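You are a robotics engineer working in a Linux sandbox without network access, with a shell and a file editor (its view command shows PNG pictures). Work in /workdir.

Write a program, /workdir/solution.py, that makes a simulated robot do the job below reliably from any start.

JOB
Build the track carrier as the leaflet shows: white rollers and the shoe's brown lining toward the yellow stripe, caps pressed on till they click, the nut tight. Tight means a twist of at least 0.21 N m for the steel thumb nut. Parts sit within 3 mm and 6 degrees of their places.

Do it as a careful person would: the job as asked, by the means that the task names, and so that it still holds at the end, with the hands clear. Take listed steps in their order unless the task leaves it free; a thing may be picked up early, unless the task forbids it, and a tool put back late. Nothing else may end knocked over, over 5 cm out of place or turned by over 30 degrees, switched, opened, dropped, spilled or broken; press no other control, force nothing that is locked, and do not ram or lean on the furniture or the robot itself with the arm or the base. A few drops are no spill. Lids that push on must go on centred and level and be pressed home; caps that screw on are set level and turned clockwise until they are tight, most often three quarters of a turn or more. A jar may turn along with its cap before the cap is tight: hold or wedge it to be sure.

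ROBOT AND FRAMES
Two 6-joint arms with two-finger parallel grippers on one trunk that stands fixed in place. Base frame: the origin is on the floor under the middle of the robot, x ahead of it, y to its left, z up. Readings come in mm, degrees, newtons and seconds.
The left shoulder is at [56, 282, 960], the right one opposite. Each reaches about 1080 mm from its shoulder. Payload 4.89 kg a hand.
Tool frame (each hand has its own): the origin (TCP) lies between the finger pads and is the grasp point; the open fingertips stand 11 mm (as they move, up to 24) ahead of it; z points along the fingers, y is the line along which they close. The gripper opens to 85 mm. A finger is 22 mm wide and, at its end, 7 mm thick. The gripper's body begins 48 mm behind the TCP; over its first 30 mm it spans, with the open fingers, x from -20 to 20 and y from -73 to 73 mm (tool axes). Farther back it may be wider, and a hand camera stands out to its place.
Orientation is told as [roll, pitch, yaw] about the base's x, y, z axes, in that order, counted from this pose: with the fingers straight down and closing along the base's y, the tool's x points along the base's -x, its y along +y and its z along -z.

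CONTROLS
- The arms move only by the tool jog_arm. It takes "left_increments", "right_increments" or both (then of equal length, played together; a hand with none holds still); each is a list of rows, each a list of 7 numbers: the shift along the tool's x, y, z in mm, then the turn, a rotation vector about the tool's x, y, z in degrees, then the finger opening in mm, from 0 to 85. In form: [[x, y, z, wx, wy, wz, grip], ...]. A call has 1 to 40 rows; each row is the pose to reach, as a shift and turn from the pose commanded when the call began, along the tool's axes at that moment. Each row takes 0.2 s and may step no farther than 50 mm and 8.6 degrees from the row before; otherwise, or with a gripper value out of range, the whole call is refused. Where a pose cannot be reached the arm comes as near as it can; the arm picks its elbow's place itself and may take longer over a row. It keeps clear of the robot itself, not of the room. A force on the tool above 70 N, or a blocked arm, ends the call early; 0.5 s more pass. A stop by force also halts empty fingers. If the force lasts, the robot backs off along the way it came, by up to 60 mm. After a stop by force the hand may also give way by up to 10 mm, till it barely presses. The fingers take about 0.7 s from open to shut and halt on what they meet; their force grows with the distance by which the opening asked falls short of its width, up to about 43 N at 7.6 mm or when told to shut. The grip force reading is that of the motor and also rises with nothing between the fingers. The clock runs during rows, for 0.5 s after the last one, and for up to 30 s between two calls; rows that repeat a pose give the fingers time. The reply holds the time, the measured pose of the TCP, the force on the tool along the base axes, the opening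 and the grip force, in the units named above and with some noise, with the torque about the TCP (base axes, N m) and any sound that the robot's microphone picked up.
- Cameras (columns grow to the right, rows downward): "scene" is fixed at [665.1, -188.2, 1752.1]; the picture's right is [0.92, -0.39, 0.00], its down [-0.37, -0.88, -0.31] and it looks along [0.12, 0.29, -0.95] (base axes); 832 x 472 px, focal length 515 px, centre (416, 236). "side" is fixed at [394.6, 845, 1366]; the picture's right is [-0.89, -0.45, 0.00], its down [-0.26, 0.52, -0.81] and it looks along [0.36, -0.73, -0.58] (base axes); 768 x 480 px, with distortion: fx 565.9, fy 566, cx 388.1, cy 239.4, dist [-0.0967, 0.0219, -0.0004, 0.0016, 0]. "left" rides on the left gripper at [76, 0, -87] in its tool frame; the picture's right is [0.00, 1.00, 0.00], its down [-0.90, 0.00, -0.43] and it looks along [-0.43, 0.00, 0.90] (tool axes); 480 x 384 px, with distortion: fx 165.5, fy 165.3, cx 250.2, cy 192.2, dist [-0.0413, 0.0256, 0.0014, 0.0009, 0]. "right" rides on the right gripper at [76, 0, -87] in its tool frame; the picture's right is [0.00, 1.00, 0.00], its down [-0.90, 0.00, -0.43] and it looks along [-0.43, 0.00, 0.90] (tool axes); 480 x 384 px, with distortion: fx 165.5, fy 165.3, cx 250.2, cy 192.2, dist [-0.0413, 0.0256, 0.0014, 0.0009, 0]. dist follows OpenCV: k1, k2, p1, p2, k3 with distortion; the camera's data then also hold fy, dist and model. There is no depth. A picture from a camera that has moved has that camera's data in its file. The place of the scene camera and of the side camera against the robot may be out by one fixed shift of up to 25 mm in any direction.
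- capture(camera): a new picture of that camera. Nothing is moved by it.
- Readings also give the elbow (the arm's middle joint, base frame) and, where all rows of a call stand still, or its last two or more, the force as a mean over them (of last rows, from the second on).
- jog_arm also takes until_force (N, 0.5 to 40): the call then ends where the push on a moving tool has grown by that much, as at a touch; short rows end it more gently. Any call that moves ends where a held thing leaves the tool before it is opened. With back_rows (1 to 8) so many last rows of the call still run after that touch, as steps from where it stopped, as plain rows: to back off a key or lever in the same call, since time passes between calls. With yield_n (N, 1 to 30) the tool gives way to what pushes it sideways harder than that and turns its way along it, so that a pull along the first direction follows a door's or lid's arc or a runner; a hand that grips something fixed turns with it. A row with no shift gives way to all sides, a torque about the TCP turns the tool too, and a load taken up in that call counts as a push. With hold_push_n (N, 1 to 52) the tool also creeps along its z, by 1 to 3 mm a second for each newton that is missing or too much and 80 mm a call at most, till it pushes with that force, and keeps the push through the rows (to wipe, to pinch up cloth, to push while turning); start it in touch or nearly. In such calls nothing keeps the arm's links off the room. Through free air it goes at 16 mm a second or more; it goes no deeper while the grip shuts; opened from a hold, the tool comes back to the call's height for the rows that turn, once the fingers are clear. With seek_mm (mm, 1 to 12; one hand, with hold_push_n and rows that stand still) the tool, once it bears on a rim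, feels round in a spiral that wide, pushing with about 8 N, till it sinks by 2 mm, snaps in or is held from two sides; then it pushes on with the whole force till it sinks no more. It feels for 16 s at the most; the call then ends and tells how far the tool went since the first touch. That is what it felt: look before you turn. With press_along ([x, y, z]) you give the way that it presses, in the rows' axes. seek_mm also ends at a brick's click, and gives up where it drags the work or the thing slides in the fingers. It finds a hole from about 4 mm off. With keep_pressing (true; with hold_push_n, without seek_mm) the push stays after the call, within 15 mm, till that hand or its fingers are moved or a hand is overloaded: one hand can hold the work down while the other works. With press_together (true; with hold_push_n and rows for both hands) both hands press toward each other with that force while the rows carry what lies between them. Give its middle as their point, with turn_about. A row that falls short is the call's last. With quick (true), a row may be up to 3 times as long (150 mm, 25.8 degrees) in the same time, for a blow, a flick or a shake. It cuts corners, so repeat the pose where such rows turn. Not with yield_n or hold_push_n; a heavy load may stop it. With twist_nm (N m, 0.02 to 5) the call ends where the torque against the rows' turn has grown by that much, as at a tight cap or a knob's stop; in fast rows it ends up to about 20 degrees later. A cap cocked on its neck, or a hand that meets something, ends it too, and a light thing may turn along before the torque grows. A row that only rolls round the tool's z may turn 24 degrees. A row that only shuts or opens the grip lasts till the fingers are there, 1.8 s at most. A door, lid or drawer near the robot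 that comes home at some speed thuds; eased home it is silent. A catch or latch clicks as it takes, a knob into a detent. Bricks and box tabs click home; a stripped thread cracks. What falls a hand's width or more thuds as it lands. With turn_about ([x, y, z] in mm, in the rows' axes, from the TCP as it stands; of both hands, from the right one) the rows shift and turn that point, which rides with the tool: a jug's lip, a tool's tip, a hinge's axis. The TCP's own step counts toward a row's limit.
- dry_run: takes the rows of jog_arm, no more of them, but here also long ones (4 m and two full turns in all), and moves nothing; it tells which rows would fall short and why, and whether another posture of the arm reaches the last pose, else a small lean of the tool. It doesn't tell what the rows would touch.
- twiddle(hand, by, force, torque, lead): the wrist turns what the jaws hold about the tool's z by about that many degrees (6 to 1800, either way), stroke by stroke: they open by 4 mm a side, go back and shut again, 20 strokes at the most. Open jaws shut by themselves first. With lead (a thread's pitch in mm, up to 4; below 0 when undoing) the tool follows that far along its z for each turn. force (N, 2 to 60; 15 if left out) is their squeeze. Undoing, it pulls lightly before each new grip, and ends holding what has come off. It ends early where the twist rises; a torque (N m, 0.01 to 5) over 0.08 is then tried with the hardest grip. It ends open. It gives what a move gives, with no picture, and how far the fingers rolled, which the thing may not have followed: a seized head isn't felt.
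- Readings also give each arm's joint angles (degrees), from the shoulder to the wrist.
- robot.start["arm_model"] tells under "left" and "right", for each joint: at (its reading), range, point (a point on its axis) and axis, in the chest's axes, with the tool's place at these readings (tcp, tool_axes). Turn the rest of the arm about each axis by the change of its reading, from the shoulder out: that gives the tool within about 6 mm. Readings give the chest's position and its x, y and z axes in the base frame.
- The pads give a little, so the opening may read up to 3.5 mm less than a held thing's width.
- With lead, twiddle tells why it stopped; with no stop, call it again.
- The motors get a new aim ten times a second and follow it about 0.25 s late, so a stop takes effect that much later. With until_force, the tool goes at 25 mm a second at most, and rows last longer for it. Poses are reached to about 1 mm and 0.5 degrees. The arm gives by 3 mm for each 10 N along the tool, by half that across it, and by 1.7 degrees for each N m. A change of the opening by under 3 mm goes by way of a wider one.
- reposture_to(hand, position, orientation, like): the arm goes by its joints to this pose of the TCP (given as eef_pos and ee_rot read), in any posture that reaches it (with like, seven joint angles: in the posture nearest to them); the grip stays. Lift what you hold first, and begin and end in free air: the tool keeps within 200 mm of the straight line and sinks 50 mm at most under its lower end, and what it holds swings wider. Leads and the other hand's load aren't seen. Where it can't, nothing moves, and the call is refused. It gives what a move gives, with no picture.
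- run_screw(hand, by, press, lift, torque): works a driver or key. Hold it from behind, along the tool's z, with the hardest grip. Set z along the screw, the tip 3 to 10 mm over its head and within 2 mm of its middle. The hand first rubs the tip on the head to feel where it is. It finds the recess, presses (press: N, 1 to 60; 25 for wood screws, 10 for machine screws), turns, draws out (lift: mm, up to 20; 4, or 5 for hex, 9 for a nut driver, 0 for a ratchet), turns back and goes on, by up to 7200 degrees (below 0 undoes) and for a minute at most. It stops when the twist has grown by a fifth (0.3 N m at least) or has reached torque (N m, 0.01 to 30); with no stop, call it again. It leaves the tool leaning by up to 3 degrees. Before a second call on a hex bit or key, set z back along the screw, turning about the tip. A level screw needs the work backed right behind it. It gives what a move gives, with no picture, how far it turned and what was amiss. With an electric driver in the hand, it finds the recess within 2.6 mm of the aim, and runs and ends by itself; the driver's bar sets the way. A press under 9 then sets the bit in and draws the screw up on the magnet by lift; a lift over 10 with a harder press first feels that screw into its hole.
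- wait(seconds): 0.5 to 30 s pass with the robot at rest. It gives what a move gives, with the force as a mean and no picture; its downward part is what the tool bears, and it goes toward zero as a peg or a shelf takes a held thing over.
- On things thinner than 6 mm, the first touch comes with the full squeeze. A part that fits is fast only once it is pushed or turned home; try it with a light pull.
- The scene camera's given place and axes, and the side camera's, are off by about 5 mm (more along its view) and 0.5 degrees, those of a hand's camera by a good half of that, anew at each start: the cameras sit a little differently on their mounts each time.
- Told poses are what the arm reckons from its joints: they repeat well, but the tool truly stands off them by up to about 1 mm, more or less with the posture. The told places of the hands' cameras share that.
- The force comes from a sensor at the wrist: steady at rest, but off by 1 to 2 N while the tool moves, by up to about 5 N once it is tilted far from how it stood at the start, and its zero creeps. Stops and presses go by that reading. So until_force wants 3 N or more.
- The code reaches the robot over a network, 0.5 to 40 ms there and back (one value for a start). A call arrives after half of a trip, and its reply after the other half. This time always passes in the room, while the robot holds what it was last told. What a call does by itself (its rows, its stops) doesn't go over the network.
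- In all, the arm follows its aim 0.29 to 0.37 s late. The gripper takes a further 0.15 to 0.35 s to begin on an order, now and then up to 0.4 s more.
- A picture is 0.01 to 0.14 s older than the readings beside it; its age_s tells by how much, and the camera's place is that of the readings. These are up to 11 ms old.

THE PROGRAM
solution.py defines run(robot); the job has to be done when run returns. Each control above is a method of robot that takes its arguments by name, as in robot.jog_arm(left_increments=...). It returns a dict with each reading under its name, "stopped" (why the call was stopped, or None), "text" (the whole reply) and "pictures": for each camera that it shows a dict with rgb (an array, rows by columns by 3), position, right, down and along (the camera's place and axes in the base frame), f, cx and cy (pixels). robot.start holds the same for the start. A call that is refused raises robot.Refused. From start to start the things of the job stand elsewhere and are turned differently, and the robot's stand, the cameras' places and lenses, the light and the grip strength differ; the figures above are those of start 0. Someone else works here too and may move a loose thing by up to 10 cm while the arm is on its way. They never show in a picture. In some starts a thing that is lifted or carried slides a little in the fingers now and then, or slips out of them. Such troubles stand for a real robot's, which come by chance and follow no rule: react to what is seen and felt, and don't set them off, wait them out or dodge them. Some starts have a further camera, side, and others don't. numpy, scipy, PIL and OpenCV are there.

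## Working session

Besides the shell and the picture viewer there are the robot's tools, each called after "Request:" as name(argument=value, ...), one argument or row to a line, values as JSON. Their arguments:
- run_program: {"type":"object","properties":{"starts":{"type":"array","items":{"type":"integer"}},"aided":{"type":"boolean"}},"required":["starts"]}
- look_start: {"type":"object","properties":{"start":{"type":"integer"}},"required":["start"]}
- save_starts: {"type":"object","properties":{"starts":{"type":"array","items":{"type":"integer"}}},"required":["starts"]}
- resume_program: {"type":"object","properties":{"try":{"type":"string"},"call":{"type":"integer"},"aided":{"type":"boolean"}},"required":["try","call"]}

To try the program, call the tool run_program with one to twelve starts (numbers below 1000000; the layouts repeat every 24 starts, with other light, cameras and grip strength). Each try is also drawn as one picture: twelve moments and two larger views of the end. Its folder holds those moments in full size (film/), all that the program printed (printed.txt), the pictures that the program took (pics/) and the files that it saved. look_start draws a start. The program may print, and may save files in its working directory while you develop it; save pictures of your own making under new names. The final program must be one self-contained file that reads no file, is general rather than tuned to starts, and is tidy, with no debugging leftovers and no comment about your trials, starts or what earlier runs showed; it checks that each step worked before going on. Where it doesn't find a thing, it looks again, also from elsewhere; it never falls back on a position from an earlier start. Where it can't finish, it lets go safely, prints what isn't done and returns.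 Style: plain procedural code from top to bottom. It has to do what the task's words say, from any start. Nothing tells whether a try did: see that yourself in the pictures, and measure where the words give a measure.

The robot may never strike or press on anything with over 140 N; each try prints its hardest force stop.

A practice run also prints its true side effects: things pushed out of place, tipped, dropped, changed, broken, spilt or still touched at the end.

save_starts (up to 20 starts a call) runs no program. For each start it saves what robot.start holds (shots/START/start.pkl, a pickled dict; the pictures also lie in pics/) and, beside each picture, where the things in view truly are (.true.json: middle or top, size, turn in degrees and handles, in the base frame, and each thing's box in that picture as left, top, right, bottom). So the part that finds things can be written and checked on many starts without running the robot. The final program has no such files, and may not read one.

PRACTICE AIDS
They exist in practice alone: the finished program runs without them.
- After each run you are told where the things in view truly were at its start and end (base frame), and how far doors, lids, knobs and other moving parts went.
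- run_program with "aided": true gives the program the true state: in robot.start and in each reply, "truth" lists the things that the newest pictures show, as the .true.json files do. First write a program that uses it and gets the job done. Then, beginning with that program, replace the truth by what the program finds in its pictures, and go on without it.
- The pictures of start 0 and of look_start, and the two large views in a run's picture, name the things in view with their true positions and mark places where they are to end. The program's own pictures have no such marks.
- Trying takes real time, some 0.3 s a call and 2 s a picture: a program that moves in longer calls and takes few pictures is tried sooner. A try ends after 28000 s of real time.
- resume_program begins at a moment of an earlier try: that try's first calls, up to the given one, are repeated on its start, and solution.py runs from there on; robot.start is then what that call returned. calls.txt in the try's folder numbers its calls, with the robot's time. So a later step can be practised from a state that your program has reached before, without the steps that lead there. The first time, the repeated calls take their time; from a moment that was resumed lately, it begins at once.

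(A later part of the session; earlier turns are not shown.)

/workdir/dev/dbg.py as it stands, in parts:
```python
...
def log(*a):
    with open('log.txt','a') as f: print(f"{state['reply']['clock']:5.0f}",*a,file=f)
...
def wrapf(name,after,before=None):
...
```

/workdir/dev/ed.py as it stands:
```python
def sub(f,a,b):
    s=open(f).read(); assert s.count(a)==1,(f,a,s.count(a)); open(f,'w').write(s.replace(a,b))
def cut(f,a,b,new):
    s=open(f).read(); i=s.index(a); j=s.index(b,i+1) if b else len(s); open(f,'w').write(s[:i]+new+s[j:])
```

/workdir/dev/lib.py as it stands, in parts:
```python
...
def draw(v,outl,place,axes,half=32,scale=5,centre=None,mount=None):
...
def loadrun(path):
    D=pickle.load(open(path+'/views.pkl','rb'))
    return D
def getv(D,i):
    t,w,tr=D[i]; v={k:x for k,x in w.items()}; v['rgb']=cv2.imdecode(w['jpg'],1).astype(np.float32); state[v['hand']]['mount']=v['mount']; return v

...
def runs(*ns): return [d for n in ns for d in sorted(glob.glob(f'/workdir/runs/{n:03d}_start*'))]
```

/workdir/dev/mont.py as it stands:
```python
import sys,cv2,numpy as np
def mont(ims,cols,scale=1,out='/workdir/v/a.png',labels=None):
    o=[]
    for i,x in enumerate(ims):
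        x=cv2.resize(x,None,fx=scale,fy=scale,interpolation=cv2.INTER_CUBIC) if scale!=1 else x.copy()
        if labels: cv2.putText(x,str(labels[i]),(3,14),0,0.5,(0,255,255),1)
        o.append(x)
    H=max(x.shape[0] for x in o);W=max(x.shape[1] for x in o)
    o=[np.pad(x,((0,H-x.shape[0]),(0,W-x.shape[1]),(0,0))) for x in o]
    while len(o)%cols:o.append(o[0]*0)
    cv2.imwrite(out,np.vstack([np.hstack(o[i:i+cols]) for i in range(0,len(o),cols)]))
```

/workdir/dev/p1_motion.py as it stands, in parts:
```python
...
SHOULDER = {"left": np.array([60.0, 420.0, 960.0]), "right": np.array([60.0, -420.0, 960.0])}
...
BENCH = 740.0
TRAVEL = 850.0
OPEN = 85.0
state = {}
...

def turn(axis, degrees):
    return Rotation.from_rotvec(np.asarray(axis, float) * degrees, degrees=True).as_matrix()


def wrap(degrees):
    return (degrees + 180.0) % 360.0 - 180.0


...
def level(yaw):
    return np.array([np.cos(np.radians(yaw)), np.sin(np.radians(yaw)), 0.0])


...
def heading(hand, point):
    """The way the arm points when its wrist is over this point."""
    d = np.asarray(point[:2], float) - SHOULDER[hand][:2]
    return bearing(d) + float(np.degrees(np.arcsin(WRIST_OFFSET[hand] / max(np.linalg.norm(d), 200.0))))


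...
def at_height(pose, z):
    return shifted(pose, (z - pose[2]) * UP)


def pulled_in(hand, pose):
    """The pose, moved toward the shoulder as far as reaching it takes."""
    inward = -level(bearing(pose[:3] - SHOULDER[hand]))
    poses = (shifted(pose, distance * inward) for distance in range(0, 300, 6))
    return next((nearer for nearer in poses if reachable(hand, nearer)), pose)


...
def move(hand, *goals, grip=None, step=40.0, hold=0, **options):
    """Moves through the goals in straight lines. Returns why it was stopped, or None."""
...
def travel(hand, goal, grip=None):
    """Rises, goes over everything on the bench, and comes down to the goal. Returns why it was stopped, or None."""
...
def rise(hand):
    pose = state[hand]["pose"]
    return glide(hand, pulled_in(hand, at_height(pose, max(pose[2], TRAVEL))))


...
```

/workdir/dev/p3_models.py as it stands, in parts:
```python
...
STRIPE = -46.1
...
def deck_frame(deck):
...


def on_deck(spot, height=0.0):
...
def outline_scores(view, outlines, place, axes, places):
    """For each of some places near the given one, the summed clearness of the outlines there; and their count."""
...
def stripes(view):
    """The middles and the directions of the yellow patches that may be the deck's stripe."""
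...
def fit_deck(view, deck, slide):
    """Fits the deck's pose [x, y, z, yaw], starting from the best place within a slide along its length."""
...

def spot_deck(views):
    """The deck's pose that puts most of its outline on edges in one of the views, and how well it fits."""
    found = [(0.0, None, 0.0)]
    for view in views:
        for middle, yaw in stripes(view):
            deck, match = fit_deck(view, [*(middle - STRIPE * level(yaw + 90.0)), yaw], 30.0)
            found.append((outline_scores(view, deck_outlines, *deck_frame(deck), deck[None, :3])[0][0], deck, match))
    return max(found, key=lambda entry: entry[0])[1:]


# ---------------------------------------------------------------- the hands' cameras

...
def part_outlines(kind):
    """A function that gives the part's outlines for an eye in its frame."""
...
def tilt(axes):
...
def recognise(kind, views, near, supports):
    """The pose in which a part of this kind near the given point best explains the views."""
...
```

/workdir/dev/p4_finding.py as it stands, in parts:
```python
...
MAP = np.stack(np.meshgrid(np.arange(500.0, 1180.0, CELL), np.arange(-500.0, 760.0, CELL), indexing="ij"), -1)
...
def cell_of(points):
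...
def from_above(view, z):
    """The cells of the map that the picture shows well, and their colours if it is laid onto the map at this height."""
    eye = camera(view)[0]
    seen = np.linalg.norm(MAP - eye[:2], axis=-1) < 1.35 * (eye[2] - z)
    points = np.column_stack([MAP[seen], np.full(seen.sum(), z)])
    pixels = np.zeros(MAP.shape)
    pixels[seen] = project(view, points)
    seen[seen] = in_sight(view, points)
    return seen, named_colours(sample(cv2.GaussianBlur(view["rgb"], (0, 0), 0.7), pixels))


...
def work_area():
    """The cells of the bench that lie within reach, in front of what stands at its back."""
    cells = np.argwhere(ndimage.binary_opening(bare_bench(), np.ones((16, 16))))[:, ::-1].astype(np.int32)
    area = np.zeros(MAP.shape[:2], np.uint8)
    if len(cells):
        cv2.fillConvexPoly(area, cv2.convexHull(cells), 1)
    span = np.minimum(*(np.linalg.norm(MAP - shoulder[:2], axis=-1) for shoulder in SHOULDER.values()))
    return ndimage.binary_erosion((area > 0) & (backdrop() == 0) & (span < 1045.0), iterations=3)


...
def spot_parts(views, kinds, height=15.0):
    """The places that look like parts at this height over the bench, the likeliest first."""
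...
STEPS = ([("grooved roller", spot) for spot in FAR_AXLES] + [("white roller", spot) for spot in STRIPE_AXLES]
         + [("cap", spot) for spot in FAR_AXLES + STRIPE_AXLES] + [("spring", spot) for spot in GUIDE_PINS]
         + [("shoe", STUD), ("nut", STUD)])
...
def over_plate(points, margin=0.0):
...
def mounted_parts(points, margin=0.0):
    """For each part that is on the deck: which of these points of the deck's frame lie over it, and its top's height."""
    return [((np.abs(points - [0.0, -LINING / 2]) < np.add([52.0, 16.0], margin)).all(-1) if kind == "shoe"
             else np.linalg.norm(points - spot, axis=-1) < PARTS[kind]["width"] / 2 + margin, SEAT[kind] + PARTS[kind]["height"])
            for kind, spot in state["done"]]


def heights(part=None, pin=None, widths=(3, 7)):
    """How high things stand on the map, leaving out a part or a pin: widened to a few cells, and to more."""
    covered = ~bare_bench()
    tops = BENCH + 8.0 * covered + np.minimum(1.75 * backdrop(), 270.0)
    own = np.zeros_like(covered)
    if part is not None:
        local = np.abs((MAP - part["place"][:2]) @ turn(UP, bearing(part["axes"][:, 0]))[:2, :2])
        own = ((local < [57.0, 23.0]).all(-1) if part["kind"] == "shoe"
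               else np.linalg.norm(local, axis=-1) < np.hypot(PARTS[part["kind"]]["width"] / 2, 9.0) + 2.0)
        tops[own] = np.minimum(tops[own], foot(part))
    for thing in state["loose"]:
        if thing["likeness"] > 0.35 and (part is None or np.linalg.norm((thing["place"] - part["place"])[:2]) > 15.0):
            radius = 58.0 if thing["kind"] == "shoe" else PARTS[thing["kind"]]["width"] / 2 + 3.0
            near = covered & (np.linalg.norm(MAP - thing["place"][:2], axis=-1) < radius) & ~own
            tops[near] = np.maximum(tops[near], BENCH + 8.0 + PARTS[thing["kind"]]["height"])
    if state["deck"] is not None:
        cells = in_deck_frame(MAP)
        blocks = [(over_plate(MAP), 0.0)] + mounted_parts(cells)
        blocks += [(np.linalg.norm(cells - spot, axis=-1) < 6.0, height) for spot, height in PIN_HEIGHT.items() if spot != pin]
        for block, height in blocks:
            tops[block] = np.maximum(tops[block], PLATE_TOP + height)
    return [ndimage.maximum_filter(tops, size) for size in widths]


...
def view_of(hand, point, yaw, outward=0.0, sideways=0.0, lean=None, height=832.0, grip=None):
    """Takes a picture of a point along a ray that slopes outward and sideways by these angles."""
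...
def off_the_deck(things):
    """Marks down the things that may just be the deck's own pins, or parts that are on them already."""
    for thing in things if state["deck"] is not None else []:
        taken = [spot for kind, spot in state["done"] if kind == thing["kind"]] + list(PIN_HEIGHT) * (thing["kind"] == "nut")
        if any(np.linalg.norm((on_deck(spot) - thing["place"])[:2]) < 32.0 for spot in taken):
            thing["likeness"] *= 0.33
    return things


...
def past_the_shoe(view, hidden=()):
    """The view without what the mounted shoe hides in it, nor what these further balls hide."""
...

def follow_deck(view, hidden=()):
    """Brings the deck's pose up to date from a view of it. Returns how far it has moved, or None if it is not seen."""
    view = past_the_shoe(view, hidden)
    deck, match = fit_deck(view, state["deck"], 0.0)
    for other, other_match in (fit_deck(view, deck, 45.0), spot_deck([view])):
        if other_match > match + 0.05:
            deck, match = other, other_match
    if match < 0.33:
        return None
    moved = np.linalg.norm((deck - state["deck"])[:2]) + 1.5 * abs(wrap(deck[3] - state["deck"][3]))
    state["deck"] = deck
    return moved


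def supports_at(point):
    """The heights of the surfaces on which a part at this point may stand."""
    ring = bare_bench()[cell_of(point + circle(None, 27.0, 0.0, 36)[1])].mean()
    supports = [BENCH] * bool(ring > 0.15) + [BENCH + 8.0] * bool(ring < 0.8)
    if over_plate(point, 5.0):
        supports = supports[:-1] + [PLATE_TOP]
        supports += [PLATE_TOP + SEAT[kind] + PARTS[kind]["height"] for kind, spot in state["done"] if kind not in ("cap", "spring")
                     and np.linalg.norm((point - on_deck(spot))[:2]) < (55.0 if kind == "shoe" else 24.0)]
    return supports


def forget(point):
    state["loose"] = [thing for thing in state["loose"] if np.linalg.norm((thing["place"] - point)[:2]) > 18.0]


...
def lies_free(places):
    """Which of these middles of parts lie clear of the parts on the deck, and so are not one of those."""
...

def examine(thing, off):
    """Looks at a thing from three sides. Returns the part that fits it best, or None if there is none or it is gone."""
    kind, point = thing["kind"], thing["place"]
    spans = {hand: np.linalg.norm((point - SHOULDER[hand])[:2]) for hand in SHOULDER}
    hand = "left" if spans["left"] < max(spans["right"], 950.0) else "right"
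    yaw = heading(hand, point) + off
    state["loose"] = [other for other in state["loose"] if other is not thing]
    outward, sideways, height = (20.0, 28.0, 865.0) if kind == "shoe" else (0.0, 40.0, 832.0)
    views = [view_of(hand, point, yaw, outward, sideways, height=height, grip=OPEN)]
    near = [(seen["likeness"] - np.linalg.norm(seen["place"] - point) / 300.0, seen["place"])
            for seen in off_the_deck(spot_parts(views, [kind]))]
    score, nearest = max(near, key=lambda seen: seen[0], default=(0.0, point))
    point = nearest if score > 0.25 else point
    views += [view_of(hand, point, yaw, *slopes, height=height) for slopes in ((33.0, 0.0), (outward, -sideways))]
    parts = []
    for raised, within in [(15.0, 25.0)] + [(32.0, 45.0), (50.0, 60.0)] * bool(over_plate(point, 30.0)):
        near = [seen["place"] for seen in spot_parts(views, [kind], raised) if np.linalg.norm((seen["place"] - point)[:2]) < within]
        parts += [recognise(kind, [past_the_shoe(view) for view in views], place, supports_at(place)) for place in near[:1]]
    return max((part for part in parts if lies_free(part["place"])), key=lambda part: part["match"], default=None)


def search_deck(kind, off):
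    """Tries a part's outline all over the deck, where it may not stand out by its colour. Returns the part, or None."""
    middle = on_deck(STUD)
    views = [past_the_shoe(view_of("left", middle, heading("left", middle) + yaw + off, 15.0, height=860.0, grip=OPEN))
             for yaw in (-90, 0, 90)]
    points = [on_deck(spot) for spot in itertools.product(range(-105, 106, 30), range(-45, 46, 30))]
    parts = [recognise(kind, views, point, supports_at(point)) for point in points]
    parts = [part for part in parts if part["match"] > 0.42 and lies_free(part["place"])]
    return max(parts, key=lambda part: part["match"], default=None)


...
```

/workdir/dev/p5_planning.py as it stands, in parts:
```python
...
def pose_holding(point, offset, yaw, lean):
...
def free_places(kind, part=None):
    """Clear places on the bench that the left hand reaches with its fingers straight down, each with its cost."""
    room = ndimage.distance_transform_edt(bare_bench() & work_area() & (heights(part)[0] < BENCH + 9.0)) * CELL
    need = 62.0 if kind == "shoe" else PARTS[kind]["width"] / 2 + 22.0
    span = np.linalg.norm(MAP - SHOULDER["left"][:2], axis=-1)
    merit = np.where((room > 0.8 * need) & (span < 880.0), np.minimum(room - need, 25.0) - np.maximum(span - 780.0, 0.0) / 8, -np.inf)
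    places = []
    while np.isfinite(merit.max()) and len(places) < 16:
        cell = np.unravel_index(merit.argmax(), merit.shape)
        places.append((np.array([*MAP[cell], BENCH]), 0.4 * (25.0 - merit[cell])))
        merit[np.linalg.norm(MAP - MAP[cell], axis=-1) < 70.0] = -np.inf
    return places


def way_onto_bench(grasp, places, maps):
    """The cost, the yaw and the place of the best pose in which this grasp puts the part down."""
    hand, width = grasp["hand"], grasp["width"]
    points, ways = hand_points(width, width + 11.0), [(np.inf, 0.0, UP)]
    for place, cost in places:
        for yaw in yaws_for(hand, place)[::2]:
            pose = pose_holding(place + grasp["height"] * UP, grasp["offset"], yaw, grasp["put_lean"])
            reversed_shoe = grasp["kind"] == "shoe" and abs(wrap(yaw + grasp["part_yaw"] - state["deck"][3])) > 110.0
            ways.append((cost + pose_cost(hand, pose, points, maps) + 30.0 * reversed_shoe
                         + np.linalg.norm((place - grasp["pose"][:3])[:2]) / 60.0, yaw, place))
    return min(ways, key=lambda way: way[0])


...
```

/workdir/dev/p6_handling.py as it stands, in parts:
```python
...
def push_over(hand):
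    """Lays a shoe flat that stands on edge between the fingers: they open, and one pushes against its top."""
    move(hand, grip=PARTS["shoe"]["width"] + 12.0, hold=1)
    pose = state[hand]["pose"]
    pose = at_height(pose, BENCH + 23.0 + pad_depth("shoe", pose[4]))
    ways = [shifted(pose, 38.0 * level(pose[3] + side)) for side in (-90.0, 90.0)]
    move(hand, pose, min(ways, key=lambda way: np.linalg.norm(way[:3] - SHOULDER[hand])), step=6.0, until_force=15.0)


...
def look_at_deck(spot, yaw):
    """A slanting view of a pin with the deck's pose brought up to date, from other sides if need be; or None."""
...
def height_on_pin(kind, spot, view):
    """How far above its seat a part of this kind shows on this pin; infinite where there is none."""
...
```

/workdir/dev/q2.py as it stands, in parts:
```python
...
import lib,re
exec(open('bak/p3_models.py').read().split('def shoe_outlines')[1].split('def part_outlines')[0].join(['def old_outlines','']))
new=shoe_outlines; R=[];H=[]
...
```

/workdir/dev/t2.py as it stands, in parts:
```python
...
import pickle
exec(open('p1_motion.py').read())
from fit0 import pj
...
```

```bash
cd /workdir/dev; mkdir -p bak3; cp p[1-6]_*.py bak3/; python3 sm.py 024 312,313,314,315,316,317,318,319,320,321,322,323 30 | grep -v " MOVE [lr] " | cut -c1-170; grep -h "twist\|TWIST" ../runs/024_*/log.txt | grep -v '!' | cut -c1-110; awk '/STEP cap/{n++} n>=1 && n<=4' ../runs/024_start321/log.txt | grep "STEP\|heard\|onpin\|press" | cut -c1-130 | head -24
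```

```text
== 024_start312 696 END done 12 pics 97 real 984 cpu 38
   243 cap(80,34) BEARS [0.2 0.3 5.9]
   684 nut(0,0) TWIST 0.31 False gf 22.1 z,yaw [822.4 106.8] [822.3 83. ]
== 024_start313 939 END done 12 pics 127 real 1255 cpu 78
   437 spring(35,0) BEARS [ 0.1 -0.7 26.3]
   492 nut(0,0) REJECTED nut [940. 50. 748.] 0.46 # 93
   502 nut(0,0) SEARCHED None [] # 96
   563 nut(0,0) SURVEY True 
   572 nut(0,0) REJECTED nut [970. 225. 748.] 0.42 # 111 | tilt 40 m 0.2 sup 1 # 111 l
   580 nut(0,0) REJECTED nut [1075. 602.5 748. ] 0.82 # 114
   924 nut(0,0) TWIST 0.31 False gf 21.5 z,yaw [823. -87.1] [ 822.9 -111.2]
== 024_start314 767 END done 12 pics 117 real 1045 cpu 41
   188 white(80,-34) BEARS [-0.1 0.3 15.5]
   355 cap(80,-34) ! ['move'] stopped in row 3 (left hand): the held thing left the tool; the commanded pose is now the measured one
   355 cap(80,-34) LINE UP FAILED 0.0
   358 cap(80,-34) LOST ON THE WAY
   392 cap(80,-34) SURVEY True 
   480 spring(-35,0) BEARS [-0.2 -0.1 34.8]
== 024_start315 735 END done 12 pics 106 real 998 cpu 43
   720 nut(0,0) TWIST 0.31 False gf 22.5 z,yaw [824.4 64.6] [824.5 40.6]
   724 nut(0,0) TWIST 0.26 False gf 21.8 z,yaw [824.5 40.6] [824.5 16.5]
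== 024_start316 806 END done 12 pics 113 real 1066 cpu 51
   144 white(-80,-34) PICK FAILED [(0.0, '', 0), (43.5, '', 0), (43.5, -0.2, 0)] [ 0.3 -0.2] 0.89 # 36
   307 cap(80,34) plan CRAMPED l [-9.9 8. ] -> -24 8 [625. 92.5 740. ] off [-5.9 -0. 23.9] h 8.3 cost 96
   482 spring(-35,0) BEARS [ 0.3 0.1 35.8]
== 024_start317 1114 END done 12 pics 180 real 1339 cpu 74
   89 grooved(-80,34) ! ['move'] stopped in row 8 (left hand): the held thing left the tool; the commanded pose is now the measured one
   89 grooved(-80,34) LINE UP FAILED 0.0
   92 grooved(-80,34) LOST ON THE WAY
   128 grooved(-80,34) SURVEY True 
   137 grooved(-80,34) plan CRAMPED r [-85.5 -56. ] -> 32 32 [680. 232.5 740. ] off [ 5.4 0. 21.1] h 11.6 cost 58
   156 grooved(-80,34) PICK FAILED [(54.5, -1.0, 0), (54.5, 16.3, 1), (54.5, -0.3, 0)] [-0.3 -0.5] 0.11 # 40
   171 grooved(-80,34) plan CRAMPED l [30.9 0. ] -> -11 0 [680. 235. 740.] off [0. 0. 8.3] h 20.0 cost 76
   245 grooved(-80,34) ! ['move'] stopped in row 5 (left hand): the held thing left the tool; the commanded pose is now the measured one
   245 grooved(-80,34) slide False [ 0.3 -0.2 33.4] F [-0.1 0.3 0.5] op 0.0
   250 grooved(-80,34) NOT ON PIN inf 0.04 # 52
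   252 grooved(-80,34) NOT ON PIN inf 0.06 # 53
   256 grooved(-80,34) NOT ON PIN inf 0.03 # 54
   258 grooved(-80,34) NOT ON PIN inf 0.06 # 55
   292 grooved(-80,34) SURVEY True 
   522 cap(-80,-34) ! ['move'] stopped in row 9 (right hand): the held thing left the tool; the commanded pose is now the measured one
   525 cap(-80,-34) LOST ON THE WAY
   555 cap(-80,-34) SURVEY True 
   824 nut(0,0) LOST ON THE WAY
   855 nut(0,0) SURVEY True 
   1102 nut(0,0) TWIST 0.31 False gf 23.8 z,yaw [822.1 6.6] [821.1 -17.5]
== 024_start318 768 END done 12 pics 106 real 1033 cpu 44
   444 spring(-35,0) BEARS [-1.1 0.5 34.5]
== 024_start319 669 END done 12 pics 100 real 951 cpu 37
   217 cap(-80,34) BEARS [ 0.4 -0.1 7.5]
   421 nut(0,0) REJECTED nut [1075. 602.5 748. ] 0.67 # 87
== 024_start320 834 END done 12 pics 126 real 1119 cpu 47
   333 spring(-35,0) PICK FAILED [(0.0, '', 0), (26.6, '', 0), (26.6, -0.7, 0)] [ 0.4 -0.2] 0.67 # 72
   340 spring(-35,0) REJECTED spring [958.7 18.4 752. ] 1.1 # 73
   358 spring(-35,0) LINE UP FAILED 5.2
   361 spring(-35,0) LOST ON THE WAY
   396 spring(-35,0) SURVEY True 
   460 spring(-35,0) BEARS [-0.7 -0.1 33. ]
== 024_start321 713 END done 12 pics 101 real 989 cpu 38
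   400 spring(35,0) BEARS [-0.7 0.4 34.4]
   502 nut(0,0) PICK FAILED [(0.0, '', 0), (38.8, '', 0), (38.8, 0.1, 0)] [-0.2 -0.2] 0.82 # 93
== 024_start322 819 END done 12 pics 122 real 1053 cpu 48
   64 None DECK MOVED 362.3 [688.1 133.4 754.2 89.6] # 20
   73 grooved(-80,34) REJECTED grooved roller [880. 397.5 748. ] 0.99 # 21 | tilt 0 m 0.3 sup 1 # 21 l
   95 grooved(-80,34) DECK MOVED 362.2 [780.1 132.5 754.2 -90.2] # 28
   142 grooved(80,34) SURVEY True 
== 024_start323 768 END done 12 pics 129 real 1026 cpu 46
   177 white(80,-34) ! ['move'] stopped in row 9 (left hand): the held thing left the tool; the commanded pose is now the measured one
   177 white(80,-34) LINE UP FAILED 0.0
   180 white(80,-34) LOST ON THE WAY
   214 white(80,-34) SURVEY True 
   270 cap(-80,34) ! ['move'] stopped in row 9 (right hand): the held thing left the tool; the commanded pose is now the measured one
   272 cap(-80,34) LOST ON THE WAY
   301 cap(-80,34) SURVEY True 
  684    TWIST 0.31 False gf 22.1 z,yaw [822.4 106.8] [822.3  83. ]
  686    twist 0.26 True gf 21.6 z,yaw [822.3  82.9] [822.3  75.7]
  924    TWIST 0.31 False gf 21.5 z,yaw [823.  -87.1] [ 822.9 -111.2]
  927    twist 0.26 True gf 21.5 z,yaw [ 822.9 -111.2] [ 822.9 -122.5]
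  758    twist 0.31 True gf 29.2 z,yaw [823.5   6.3] [823.4   2.9]
  720    TWIST 0.31 False gf 22.5 z,yaw [824.4  64.6] [824.5  40.6]
  724    TWIST 0.26 False gf 21.8 z,yaw [824.5  40.6] [824.5  16.5]
  726    twist 0.23 True gf 21.7 z,yaw [824.5  16.5] [824.6   5.1]
  797    twist 0.31 True gf 40.3 z,yaw [822.8  18.6] [822.8  16.4]
 1102    TWIST 0.31 False gf 23.8 z,yaw [822.1   6.6] [821.1 -17.5]
 1104    twist 0.26 True gf 23.6 z,yaw [821.1 -17.6] [820.8 -23.7]
  759    twist 0.31 True gf 27.6 z,yaw [821.3  -2.6] [821.1  -5.2]
  660    twist 0.31 True gf 42.0 z,yaw [823.1  22.1] [823.   20.1]
  824    twist 0.31 True gf 30.6 z,yaw [823.3  16.1] [823.   12.6]
  705    twist 0.31 True gf 36.4 z,yaw [822.4  19.9] [822.2  17.6]
  810    twist 0.31 True gf 39.8 z,yaw [823.5   6.3] [823.2   1.8]
  759    twist 0.31 True gf 38.5 z,yaw [822.6   2.7] [822.6   0.3]
  186 STEP cap (-80.0, 34.0)
  213     press 16.0 {} [ 0.3 -0.2 -1.8] F [-4.4  1.4 16.1]
  215     press 21.0 {} [ 0.4 -0.1 -1.8] F [-5.9  2.  21.4]
  217      ! ['move']  heard: snap
  220    onpin 1.6 0.33 # 50 
  220 STEP cap (80.0, 34.0)
  260     press 8.0 {} [-0.5 -0.2  2.3] F [-1.3 -1.2  0. ]
  262      ! ['move']  heard: snap
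  262     press 16.0 {} [-0.8 -0.2  0.2] F [-6.3  0.8 16.9]
  267    onpin -1.1 0.1 # 56 
  267 STEP cap (-80.0, -34.0)
  291     press 8.0 {} [-0.3 -0.4  1.2] F [-1.7 -0.2  7. ]
  293      ! ['move']  heard: snap
  293     press 16.0 {} [-0.6 -0.2  0.4] F [-7.3  1.8 16. ]
  299    onpin -0.4 0.81 # 62 
  299 STEP cap (80.0, -34.0)
  323     press 8.0 {} [ 0.  -0.3  0.9] F [-1.7 -0.1  9.3]
  325      ! ['move']  heard: snap
  325     press 16.0 {} [-0.5 -0.4 -0.1] F [-4.2  0.6 15.4]
  330    onpin -0.6 0.75 # 68 
  330 STEP spring (-35.0, 0.0)
  374    onpin -0.3 0.46 # 74 
  374 STEP spring (35.0, 0.0)
  400     press 8.0 {} [-0.7  0.4 34.4] F [-1.4  2.7  7.8]
```

```bash
cd /workdir/dev; head -14 ../runs/024_start322/log.txt | cut -c1-170; python3 - <<'E'
from lib import *
D=loadrun('/workdir/runs/024_start322'); state['done']=[]
ims=[]
V=[getv(D,i) for i in range(16,21)]
true=np.array([780.,133,754.2,-90]); flip=np.array([688.1,133.4,754.2,89.6])
for v in V:
    r=[]
    for d in (true,flip):
        dd,m=fit_deck(v,d,0.); tot,cnt=outline_scores(v,deck_outlines,*deck_frame(dd),dd[None,:3]); r.append((dd.round(1),round(m,2),tot.round(),cnt))
    print(r, spot_deck([v]))
v=V[-1]
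for d in (true,flip):
    dd,m=fit_deck(v,d,0.); ims.append(draw(v,deck_outlines,*deck_frame(dd),half=(200,150),scale=1.7,centre=(734,133,754)))
mont(ims,2)
E
```

```text
    9 fingers left 0.82 [-0.7  4.   7.4]
   17 fingers right 0.88 [-2.2 -4.2  2.7]
   45 SURVEY True [780.3 131.4 754.2 -90.4] ca1.00 ca0.99 gr0.99 wh0.99 ca0.98 wh0.98 ca0.98 sp0.98 sp0.96 sh0.93 gr0.88 nu0.60 nu0.36 nu0.35 nu0.31 nu0.30
   64    DECK MOVED 362.3 [688.1 133.4 754.2  89.6] # 20
   64 deckcal 0.63 [-0.7  3.4  7.4  0.   0.3  0.1] [687.7 133.  754.2  89.7]
   64 STEP grooved roller (-80.0, 34.0)
   73   seen grooved roller [878.3 398.3 748. ] tilt 0 m 0.3 sup 1 # 21 l  
   73   REJECTED grooved roller [880.  397.5 748. ] 0.99 # 21
   82   seen grooved roller [771.3 402.5 756. ] tilt 0 m 0.67 sup 2 # 24 l  
   82   plan mount l [3.4 0. ] -> -75 0  off [ 0.   0.  16.8] h 8.0 cost 1
   95    DECK MOVED 362.2 [780.1 132.5 754.2 -90.2] # 28
   98    hand 0.0 op 40.0 # 29 
  104    slide True [ 0.3 -0.2  0.6] F [-0.3  0.1  0.6] op 40.0
  109    onpin 0.3 0.56 # 30 
[(array([779.5, 133.2, 754.2, -90.3]), 0.72, array([200.]), 233), (array([687.3, 133.5, 754.2,  89.7]), 0.62, array([146.]), 207)] (array([902.44,  90.12, 754.2 ,  86.36]), 0.18868409889828747)
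[(array([779.5, 132.3, 754.2, -90.4]), 0.69, array([218.]), 258), (array([687.3, 132.8, 754.2,  89.5]), 0.53, array([144.]), 248)] (array([779.53, 132.29, 754.2 , -90.44]), 0.6911575216897533)
[(array([779.8, 132.2, 754.2, -90.4]), 0.76, array([240.]), 273), (array([687.6, 132.8, 754.2,  89.7]), 0.68, array([152.]), 213)] (array([779.81, 132.15, 754.2 , -90.35]), 0.7603826561119207)
[(array([780.5, 132.2, 754.2, -90.3]), 0.67, array([247.]), 291), (array([688.3, 132.8, 754.2,  89.6]), 0.52, array([144.]), 266)] (array([780.46, 132.16, 754.2 , -90.34]), 0.6696676932518913)
[(array([780.3, 132.8, 754.2, -90.2]), 0.51, array([196.]), 292), (array([688.1, 133.4, 754.2,  89.6]), 0.56, array([141.]), 217)] (array([688.06, 133.44, 754.2 ,  89.63]), 0.5610886527664053)
```

View /workdir/v/a.png

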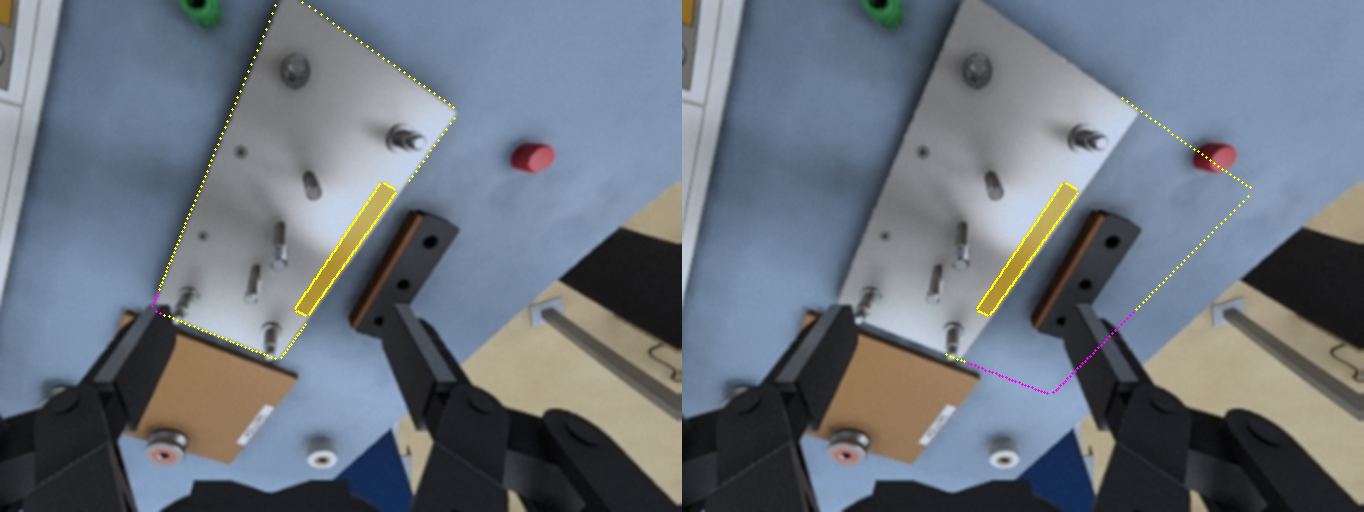

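```bash
cd /workdir/dev; python3 - <<'E'
from ed import *
cut('p3_models.py','def spot_deck(views):','# ---------------------------------------------------------------- the hands\' cameras','''def deck_evidence(view, deck):
    """How much of the deck's outline falls on edges in this view."""
    return outline_scores(view, deck_outlines, *deck_frame(deck), deck[None, :3])[0][0]


def spot_deck(views):
    """The deck's pose, on either side of a stripe, that has the most evidence in one of the views; and how well it fits."""
    found = [(0.0, None, 0.0)]
    for view in views:
        for middle, yaw in stripes(view):
            deck, match = fit_deck(view, [*(middle - STRIPE * level(yaw + 90.0)), yaw], 30.0)
            mirrored = fit_deck(view, [*(deck[:3] + 2 * STRIPE * level(deck[3] + 90.0)), wrap(deck[3] + 180.0)], 0.0)
            found += [(deck_evidence(view, fit[0]), *fit) for fit in ((deck, match), mirrored)]
    return max(found, key=lambda entry: entry[0])[1:]


''')
sub('p4_finding.py','''        if other_match > match + 0.05:
''','''        if other_match > 0.33 and deck_evidence(view, other) > deck_evidence(view, deck) + 10.0:
''')
E
cat > r5.py <<'E'
from lib import *
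import lib
from multiprocessing import Pool
def one(d):
    D=loadrun(d); out=[]; n=0; rng=np.random.default_rng(1); bad=0; lost=0
    I=[i for i in range(len(D)) if i==20 or 'line_up' in D[i][0] or 'look_at_deck' in D[i][0]]
    for k,i in enumerate(I[:-1]):
        v=getv(D,i); ref=D[i+1][1]['deck']; state['done']=STEPS[:11] if 'nut' in '' else []
        if i>=I[-3]: state['done']=STEPS[:11]
        if '322' in d and i<29: ref=np.array([780.1,132.5,754.2,-90.2])
        for mode in ('same','moved'):
            state['deck']=v['deck'].copy() if mode=='same' else ref+[*rng.uniform(-70,70,2),0,rng.uniform(-10,10)]
            m=lib.follow_deck(v,[(v['tcp']+v['axes']@[0,0,18],20.)]*('line_up' in D[i][0])); e=state['deck']-ref; e[3]=wrap(e[3]); n+=1
            if m is None: out.append((d[-3:],i,mode,'lost'))
            elif np.linalg.norm(e[:2])>1.5 or abs(e[3])>1: out.append((d[-3:],i,mode,e.round(1)))
    return n,out
if __name__=='__main__':
    with Pool(2) as P: R=P.map(one,runs(21,24),1)
    print(sum(r[0] for r in R))
    for r in R:
        for o in r[1]: print(*o)
E
OMP_NUM_THREADS=1 timeout 570 python3 r5.py
```

```text
1234
145 32 moved [-15.   -4.9  -0.    0.1]
145 38 moved [ 2.1  0.7 -0.  -0. ]
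145 88 moved [-2.2 -0.7 -0.   0. ]
146 64 moved [-5.1 -0.5  0.  -0.1]
146 94 moved [-4.6 -0.5  0.  -0.2]
149 20 moved [ 3.7 52.   0.   1.6]
156 95 moved [53.9  2.9  0.   0.1]
163 71 moved [ 6.6  3.9  0.  -0. ]
166 121 moved lost
167 26 moved [-14.7   8.2  -0.    0.1]
167 119 moved [-1.4  0.8  0.   0.1]
312 44 moved [-18.    0.7  -0.    0. ]
312 68 moved [-19.1   0.8  -0.   -0.1]
313 32 moved [-16.1  -5.3  -0.   -0.1]
313 92 moved [19.3  6.3  0.  -0.1]
314 70 same [-1.9  1.3  0.   0.1]
314 70 moved [-2.   1.3  0.   0.1]
314 114 moved [-6.2 -0.7  0.  -0.2]
316 20 moved [-5.6 47.2  0.  -0.4]
316 101 moved [  2.2 -18.3   0.   -0.1]
319 25 moved lost
319 32 moved lost
319 98 moved [ 47.5 -26.3   0.   -0.3]
```

```bash
cd /workdir/dev; python3 - <<'E'
from ed import *
cut('p4_finding.py','''    deck, match = fit_deck(view, state["deck"], 0.0)
''','''    if match < 0.33:
        return None
    moved''','''    deck, match = fit_deck(view, state["deck"], 0.0)
    for search in (lambda: spot_deck([view]), lambda: fit_deck(view, deck, 60.0)):
        other, other_match = search()
        if other_match > 0.33 and deck_evidence(view, other) > deck_evidence(view, deck) + 3.0:
            deck, match = other, other_match
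''')
E
OMP_NUM_THREADS=1 timeout 570 python3 r5.py
```

```text
1234
145 38 moved [ 2.1  0.7 -0.  -0. ]
145 88 moved [-2.2 -0.7 -0.   0. ]
149 20 moved [ 3.7 52.   0.   1.6]
156 95 moved [53.9  2.9  0.   0.1]
166 121 moved lost
312 44 moved [-18.    0.7  -0.    0. ]
312 68 moved [-19.1   0.8  -0.   -0.1]
314 70 same [-1.9  1.3  0.   0.1]
314 70 moved [-2.   1.3  0.   0.1]
316 20 moved [-5.6 47.2  0.  -0.4]
316 101 moved [  1.7 -13.9   0.   -0.1]
319 25 moved lost
319 32 moved lost
319 98 moved [ 47.5 -26.3   0.   -0.3]
```

```bash
cd /workdir/dev; python3 - <<'E'
from lib import *
import lib
ims=[];L=[]
for run,i in (('024_start314',70),('024_start312',44),('024_start319',25),('021_start156',95),('021_start149',20),('024_start319',98)):
    D=loadrun('/workdir/runs/'+run); v=getv(D,i); ref=D[i+1][1]['deck']; state['done']=[]
    dd,m=fit_deck(v,ref,0.); d0,m0=fit_deck(v,v['deck'],0.)
    print(run,i,D[i][0][-2:],'before',v['deck'],'after',ref,'| refit',round(m,2),deck_evidence(v,dd).round(),'| from before',d0,round(m0,2),deck_evidence(v,d0).round(),'| stripes',[(a.round(),round(b)) for a,b in stripes(v)][::2])
    ims.append(draw(v,deck_outlines,*deck_frame(dd),half=(200,140),scale=1.2)); L.append(f'{run} {i}')
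mont(ims,3,labels=L)
E
```

```text
024_start314 70 ['line_up', 'view_of'] before [860.65  18.38 754.2    5.51] after [860.65  18.38 754.2    5.51] | refit 0.67 133.0 | from before [858.71  19.71 754.2    5.62] 0.67 133.0 | stripes []
024_start312 44 ['look_at_deck', 'view_of'] before [919.52 197.32 754.2   -2.26] after [920.01 197.92 754.2   -2.27] | refit 0.72 213.0 | from before [920.01 197.92 754.2   -2.27] 0.72 213.0 | stripes [(array([904., 152., 754.]), -2)]
024_start319 25 ['line_up', 'view_of'] before [900.91 162.71 754.2   60.75] after [900.91 162.67 754.2   60.77] | refit 0.59 137.0 | from before [900.89 162.68 754.2   60.78] 0.59 137.0 | stripes []
021_start156 95 ['look_at_deck', 'view_of'] before [795.79 113.11 754.2   92.88] after [795.86 112.47 754.2   93.  ] | refit 0.39 124.0 | from before [795.87 112.48 754.2   93.  ] 0.39 124.0 | stripes []
021_start149 20 ['view_of'] before [845.29 109.19 754.2  -94.7 ] after [845.22 108.82 754.2  -94.39] | refit 0.6 238.0 | from before [845.22 109.12 754.2  -94.72] 0.6 238.0 | stripes []
024_start319 98 ['look_at_deck', 'view_of'] before [902.9  161.84 754.2   61.12] after [902.78 161.74 754.2   61.21] | refit 0.35 121.0 | from before [902.8  161.75 754.2   61.17] 0.35 121.0 | stripes []
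```

View /workdir/v/a.png

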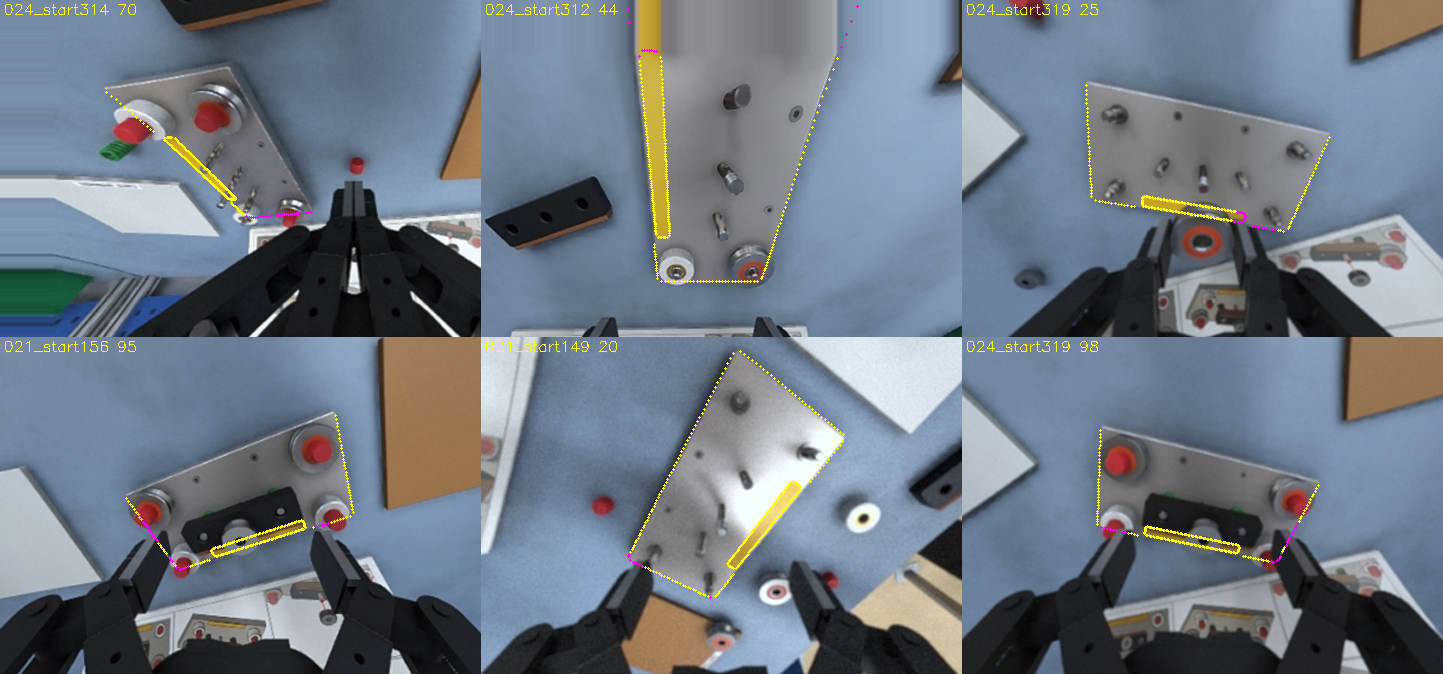

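```bash
cd /workdir/dev; python3 - <<'E'
from ed import *
cut('p4_finding.py','''    deck, match = fit_deck(view, state["deck"], 0.0)
''','''    if match < 0.33:
        return None
    moved''','''    fit = better_deck(view, fit_deck(view, state["deck"], 0.0), spot_deck([view]))
    deck, match = better_deck(view, fit, fit_deck(view, fit[0], 60.0))
''')
sub('p4_finding.py','def follow_deck(view, hidden=()):','''def better_deck(view, known, other):
    """Of two fits of the deck: the known one, unless the other fits and has more evidence."""
    return other if other[1] > 0.33 and deck_evidence(view, other[0]) > deck_evidence(view, known[0]) + 3.0 else known


def follow_deck(view, hidden=()):''')
E
python3 - <<'E'
from lib import *
import lib
D=loadrun('/workdir/runs/024_start313'); cov=np.full(MAP.shape[:2],2)
for i in range(96):
    if 'view_of' in D[i][0] or 'survey' in D[i][0]:
        v=getv(D,i); seen,colours=from_above(v,BENCH); cov[seen]=np.where(colours["bench"][seen],0,cov[seen]+1)
state.update(covered=cov,deck=v['deck'],done=STEPS[:11],loose=[])
V=[getv(D,i) for i in (93,94,95)]
print([(s['place'][:2],round(s['likeness'],2)) for s in spot_parts(V[:1],['nut'])][:6])
print([(s['place'][:2],round(s['likeness'],2)) for s in spot_parts(V,['nut'])][:6])
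c=np.array([945,50,752.]); print(work_area()[cell_of(c)])
p=recognise('nut',V,np.array([940,50,748.]),supports_at(c)); print(p['place'],tilt(p['axes']),p['match'])
mont([draw(v,part_outlines('nut'),p['place'],p['axes'],half=60,scale=3,centre=c) for v in V],3,labels=[v['pose'].round() for v in V])
E
sed -n '/STEP nut/,$p' ../runs/024_start313/log.txt | cut -c1-150 | head -24
```

```text
[(array([920.,  25.]), 0.52), (array([877.5, -85. ]), 0.16)]
[(array([810. , 122.5]), 0.56), (array([937.5,  52.5]), 0.49), (array([967.5, 170. ]), 0.34), (array([992.5, 180. ]), 0.34), (array([962.5, 240. ]), 0.3), (array([1032.5,  187.5]), 0.25)]
True
[943.81  50.81 751.5 ] 46.03142685323699 0.6555165
  481 STEP nut (0.0, 0.0)
  492   REJECTED nut [940.  50. 748.] 0.46 # 93
  502   SEARCHED None [] # 96
  563 SURVEY True [ 885.4  194.2  754.2 -161.9] ca0.32 sp0.87 nu0.82 nu0.42 nu0.40 nu0.37 wh0.32 wh0.32
  572   seen nut [970.9 259.7 751.3] tilt 41 m 0.21 sup 2 # 111 l  
  572   seen nut [953.1 205.7 769.2] tilt 42 m 0.22 sup 1 # 111 l  
  572   seen nut [950.3 199.6 766.3] tilt 40 m 0.2 sup 1 # 111 l  
  572   REJECTED nut [970. 225. 748.] 0.42 # 111
  580   REJECTED nut [1075.   602.5  748. ] 0.82 # 114
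  589   seen nut [943.9  50.4 751. ] tilt 46 m 0.68 sup 2 # 117 l  
  589   plan MOVE l [-166.4  -16. ] -> 1 -56 [632.5 102.5 740. ] off [-6.5  0.  23.3] h 7.6 cost 34
  623   seen nut [631.6 103.1 747. ] tilt 0 m 0.77 sup 1 # 120 l  
  623   plan mount l [-23.2   0. ] -> -12 0  off [ 0.   0.  19.9] h 7.0 cost 0
  635    hand 0.0 op 28.1 # 124 
  639    slide True [ 0.4 -0.2  7.1] F [-1.1 -1.1  0.4] op 28.1
  643    onpin 7.5 0.77 # 125 
  713      ! ['tighten_nut']  fingers rolled: 1050.0
  776      ! ['tighten_nut']  fingers rolled: 900.0
  846      ! ['tighten_nut']  fingers rolled: 721.0
  920      ! ['tighten_nut']  fingers rolled: 496.0
  924    TWIST 0.31 False gf 21.5 z,yaw [823.  -87.1] [ 822.9 -111.2]
  927    twist 0.26 True gf 21.5 z,yaw [ 822.9 -111.2] [ 822.9 -122.5]
  929    tight True
  934    onpin -0.0 0.17 # 126 
```

View /workdir/v/a.png

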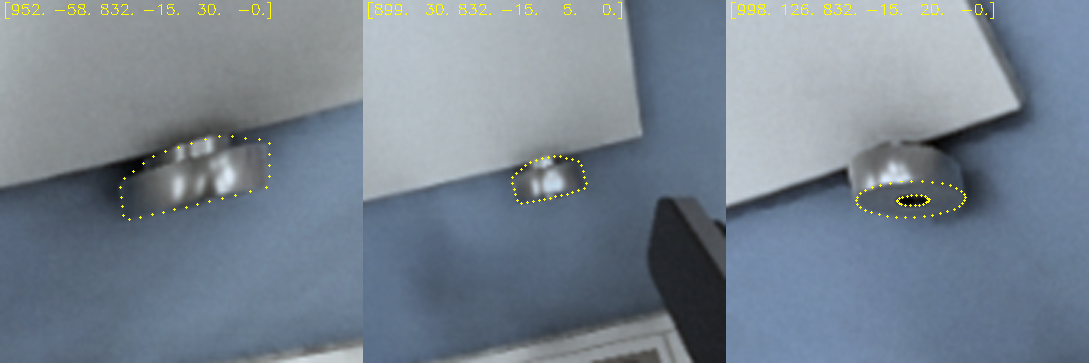

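```bash
cd /workdir/dev; python3 - <<'E'
from ed import *
cut('p4_finding.py','def examine(thing, off):','def search_deck(','''def examine(thing, off):
    """Looks at a thing from three sides. Returns the part that fits it best, or None if there is none or it is gone."""
    kind, point = thing["kind"], thing["place"]
    spans = {hand: apart(point, SHOULDER[hand]) for hand in SHOULDER}
    hand = "left" if spans["left"] < max(spans["right"], 950.0) else "right"
    yaw = heading(hand, point) + off
    state["loose"] = [other for other in state["loose"] if other is not thing]
    outward, sideways, height = (20.0, 28.0, 865.0) if kind == "shoe" else (0.0, 40.0, 832.0)
    views = [view_of(hand, point, yaw, outward, sideways, height=height, grip=OPEN)]
    near = [(seen["likeness"] - apart(seen["place"], point) / 300.0, seen["place"])
            for seen in off_the_deck(spot_parts(views, [kind]))]
    score, nearest = max(near, key=lambda seen: seen[0], default=(0.0, point))
    point = nearest if score > 0.25 else point
    views += [view_of(hand, point, yaw, *slopes, height=height) for slopes in ((33.0, 0.0), (outward, -sideways))]
    places = []
    for raised, within in [(15.0, 25.0)] + [(32.0, 45.0), (50.0, 60.0)] * bool(over_plate(point, 30.0)):
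        spotted = [seen["place"] for seen in spot_parts(views, [kind], raised)]
        for aim in (point, thing["place"]):
            near = [place for place in spotted if apart(place, aim) < within][:1]
            places += [place for place in near if all(apart(place, other) > 6.0 for other in places)]
    parts = [recognise(kind, [past_the_shoe(view) for view in views], place, supports_at(place)) for place in places]
    return max((part for part in parts if lies_free(part["place"])), key=lambda part: part["match"], default=None)


''')
sub('p1_motion.py','def turn(axis, degrees):','''def apart(a, b):
    """The level distance between points."""
    return np.linalg.norm(np.asarray(a)[..., :2] - np.asarray(b)[..., :2], axis=-1)


def turn(axis, degrees):''')
for f,a,b in [
 ('p4_finding.py','np.linalg.norm(MAP - eye[:2], axis=-1)','apart(MAP, eye)'),
 ('p4_finding.py','np.linalg.norm(MAP - shoulder[:2], axis=-1)','apart(MAP, shoulder)'),
 ('p4_finding.py','np.linalg.norm(points - spot, axis=-1)','apart(points, spot)'),
 ('p4_finding.py','np.linalg.norm((thing["place"] - part["place"])[:2])','apart(thing["place"], part["place"])'),
 ('p4_finding.py','np.linalg.norm(MAP - thing["place"][:2], axis=-1)','apart(MAP, thing["place"])'),
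 ('p4_finding.py','np.linalg.norm(cells - spot, axis=-1)','apart(cells, spot)'),
 ('p4_finding.py','np.linalg.norm((on_deck(spot) - thing["place"])[:2])','apart(on_deck(spot), thing["place"])'),
 ('p4_finding.py','np.linalg.norm((deck - state["deck"])[:2])','apart(deck, state["deck"])'),
 ('p4_finding.py','np.linalg.norm((point - on_deck(spot))[:2])','apart(point, on_deck(spot))'),
 ('p4_finding.py','np.linalg.norm((thing["place"] - point)[:2])','apart(thing["place"], point)'),
 ('p5_planning.py','np.linalg.norm(MAP - SHOULDER["left"][:2], axis=-1)','apart(MAP, SHOULDER["left"])'),
 ('p5_planning.py','np.linalg.norm(MAP - MAP[cell], axis=-1)','apart(MAP, MAP[cell])'),
 ('p5_planning.py','np.linalg.norm((place - grasp["pose"][:3])[:2])','apart(place, grasp["pose"])'),
 ('p6_handling.py','np.linalg.norm(way[:3] - SHOULDER[hand])','apart(way, SHOULDER[hand])'),
 ]: sub(f,a,b)
E
cat > x9.py <<'E'

# practice harness: one drop of the shoe and one of the nut on purpose; skips running the nut down
_line_up=line_up; DROPPED={}; RNG=[]
def line_up(grasp,spot):
    if not RNG: RNG.append(np.random.default_rng(int(abs(state['deck'][0])*1000)))
    rng=RNG[0]; kind=grasp['kind']; key=(kind,spot); n=DROPPED[key]=DROPPED.get(key,0)+1
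    if kind in ('shoe','nut') and n==1:
        at=(round(rng.uniform(-90,90)),round(rng.uniform(-55,55)))
        pose=pulled_in('left',at_height(pose_holding(on_deck(at),grasp['offset'],grasp['put_yaw']+rng.uniform(-40,40),grasp['put_lean']),TRAVEL))
        travel('left',pose)
        move('left',grip=grasp['width']+14.,hold=4); rise('left'); move('left',grip=0.); log('  FORCED DROP',at)
        return None
    return _line_up(grasp,spot)
def make_fast(grasp,spot,clicks,_f=make_fast):
    return height_on_pin('nut',spot,look_at_deck(spot,grasp['put_yaw']))<10 if grasp['kind']=='nut' else _f(grasp,spot,clicks)
wrapf('push_over',lambda r,h:log('  PUSHED OVER'))
MOST_SURVEYS=8
E
OMP_NUM_THREADS=1 timeout 400 python3 r2.py shoe,roller,cap,spring x; ./build.sh dbg.py x9.py
```

```text
111 start266 shoe   z796 t  3 D m0.21 t  0 e37.7 rej 3s
127 start270 shoe   z781 t 23 D m0.38 t 27 e11.1 rej 6s
128 start270 shoe   z781 t 23 D m0.26 t  0 e10.4 rej 8s
171 start281 shoe   z770 t 90 D m0.37 t 90 e 2.3 rej 5s
175 start281 shoe   z756 t 90 - m0.38 t 90 e 2.4 rej 3s
{1: 65, 0: 5, -1: 0}
built 1674
```

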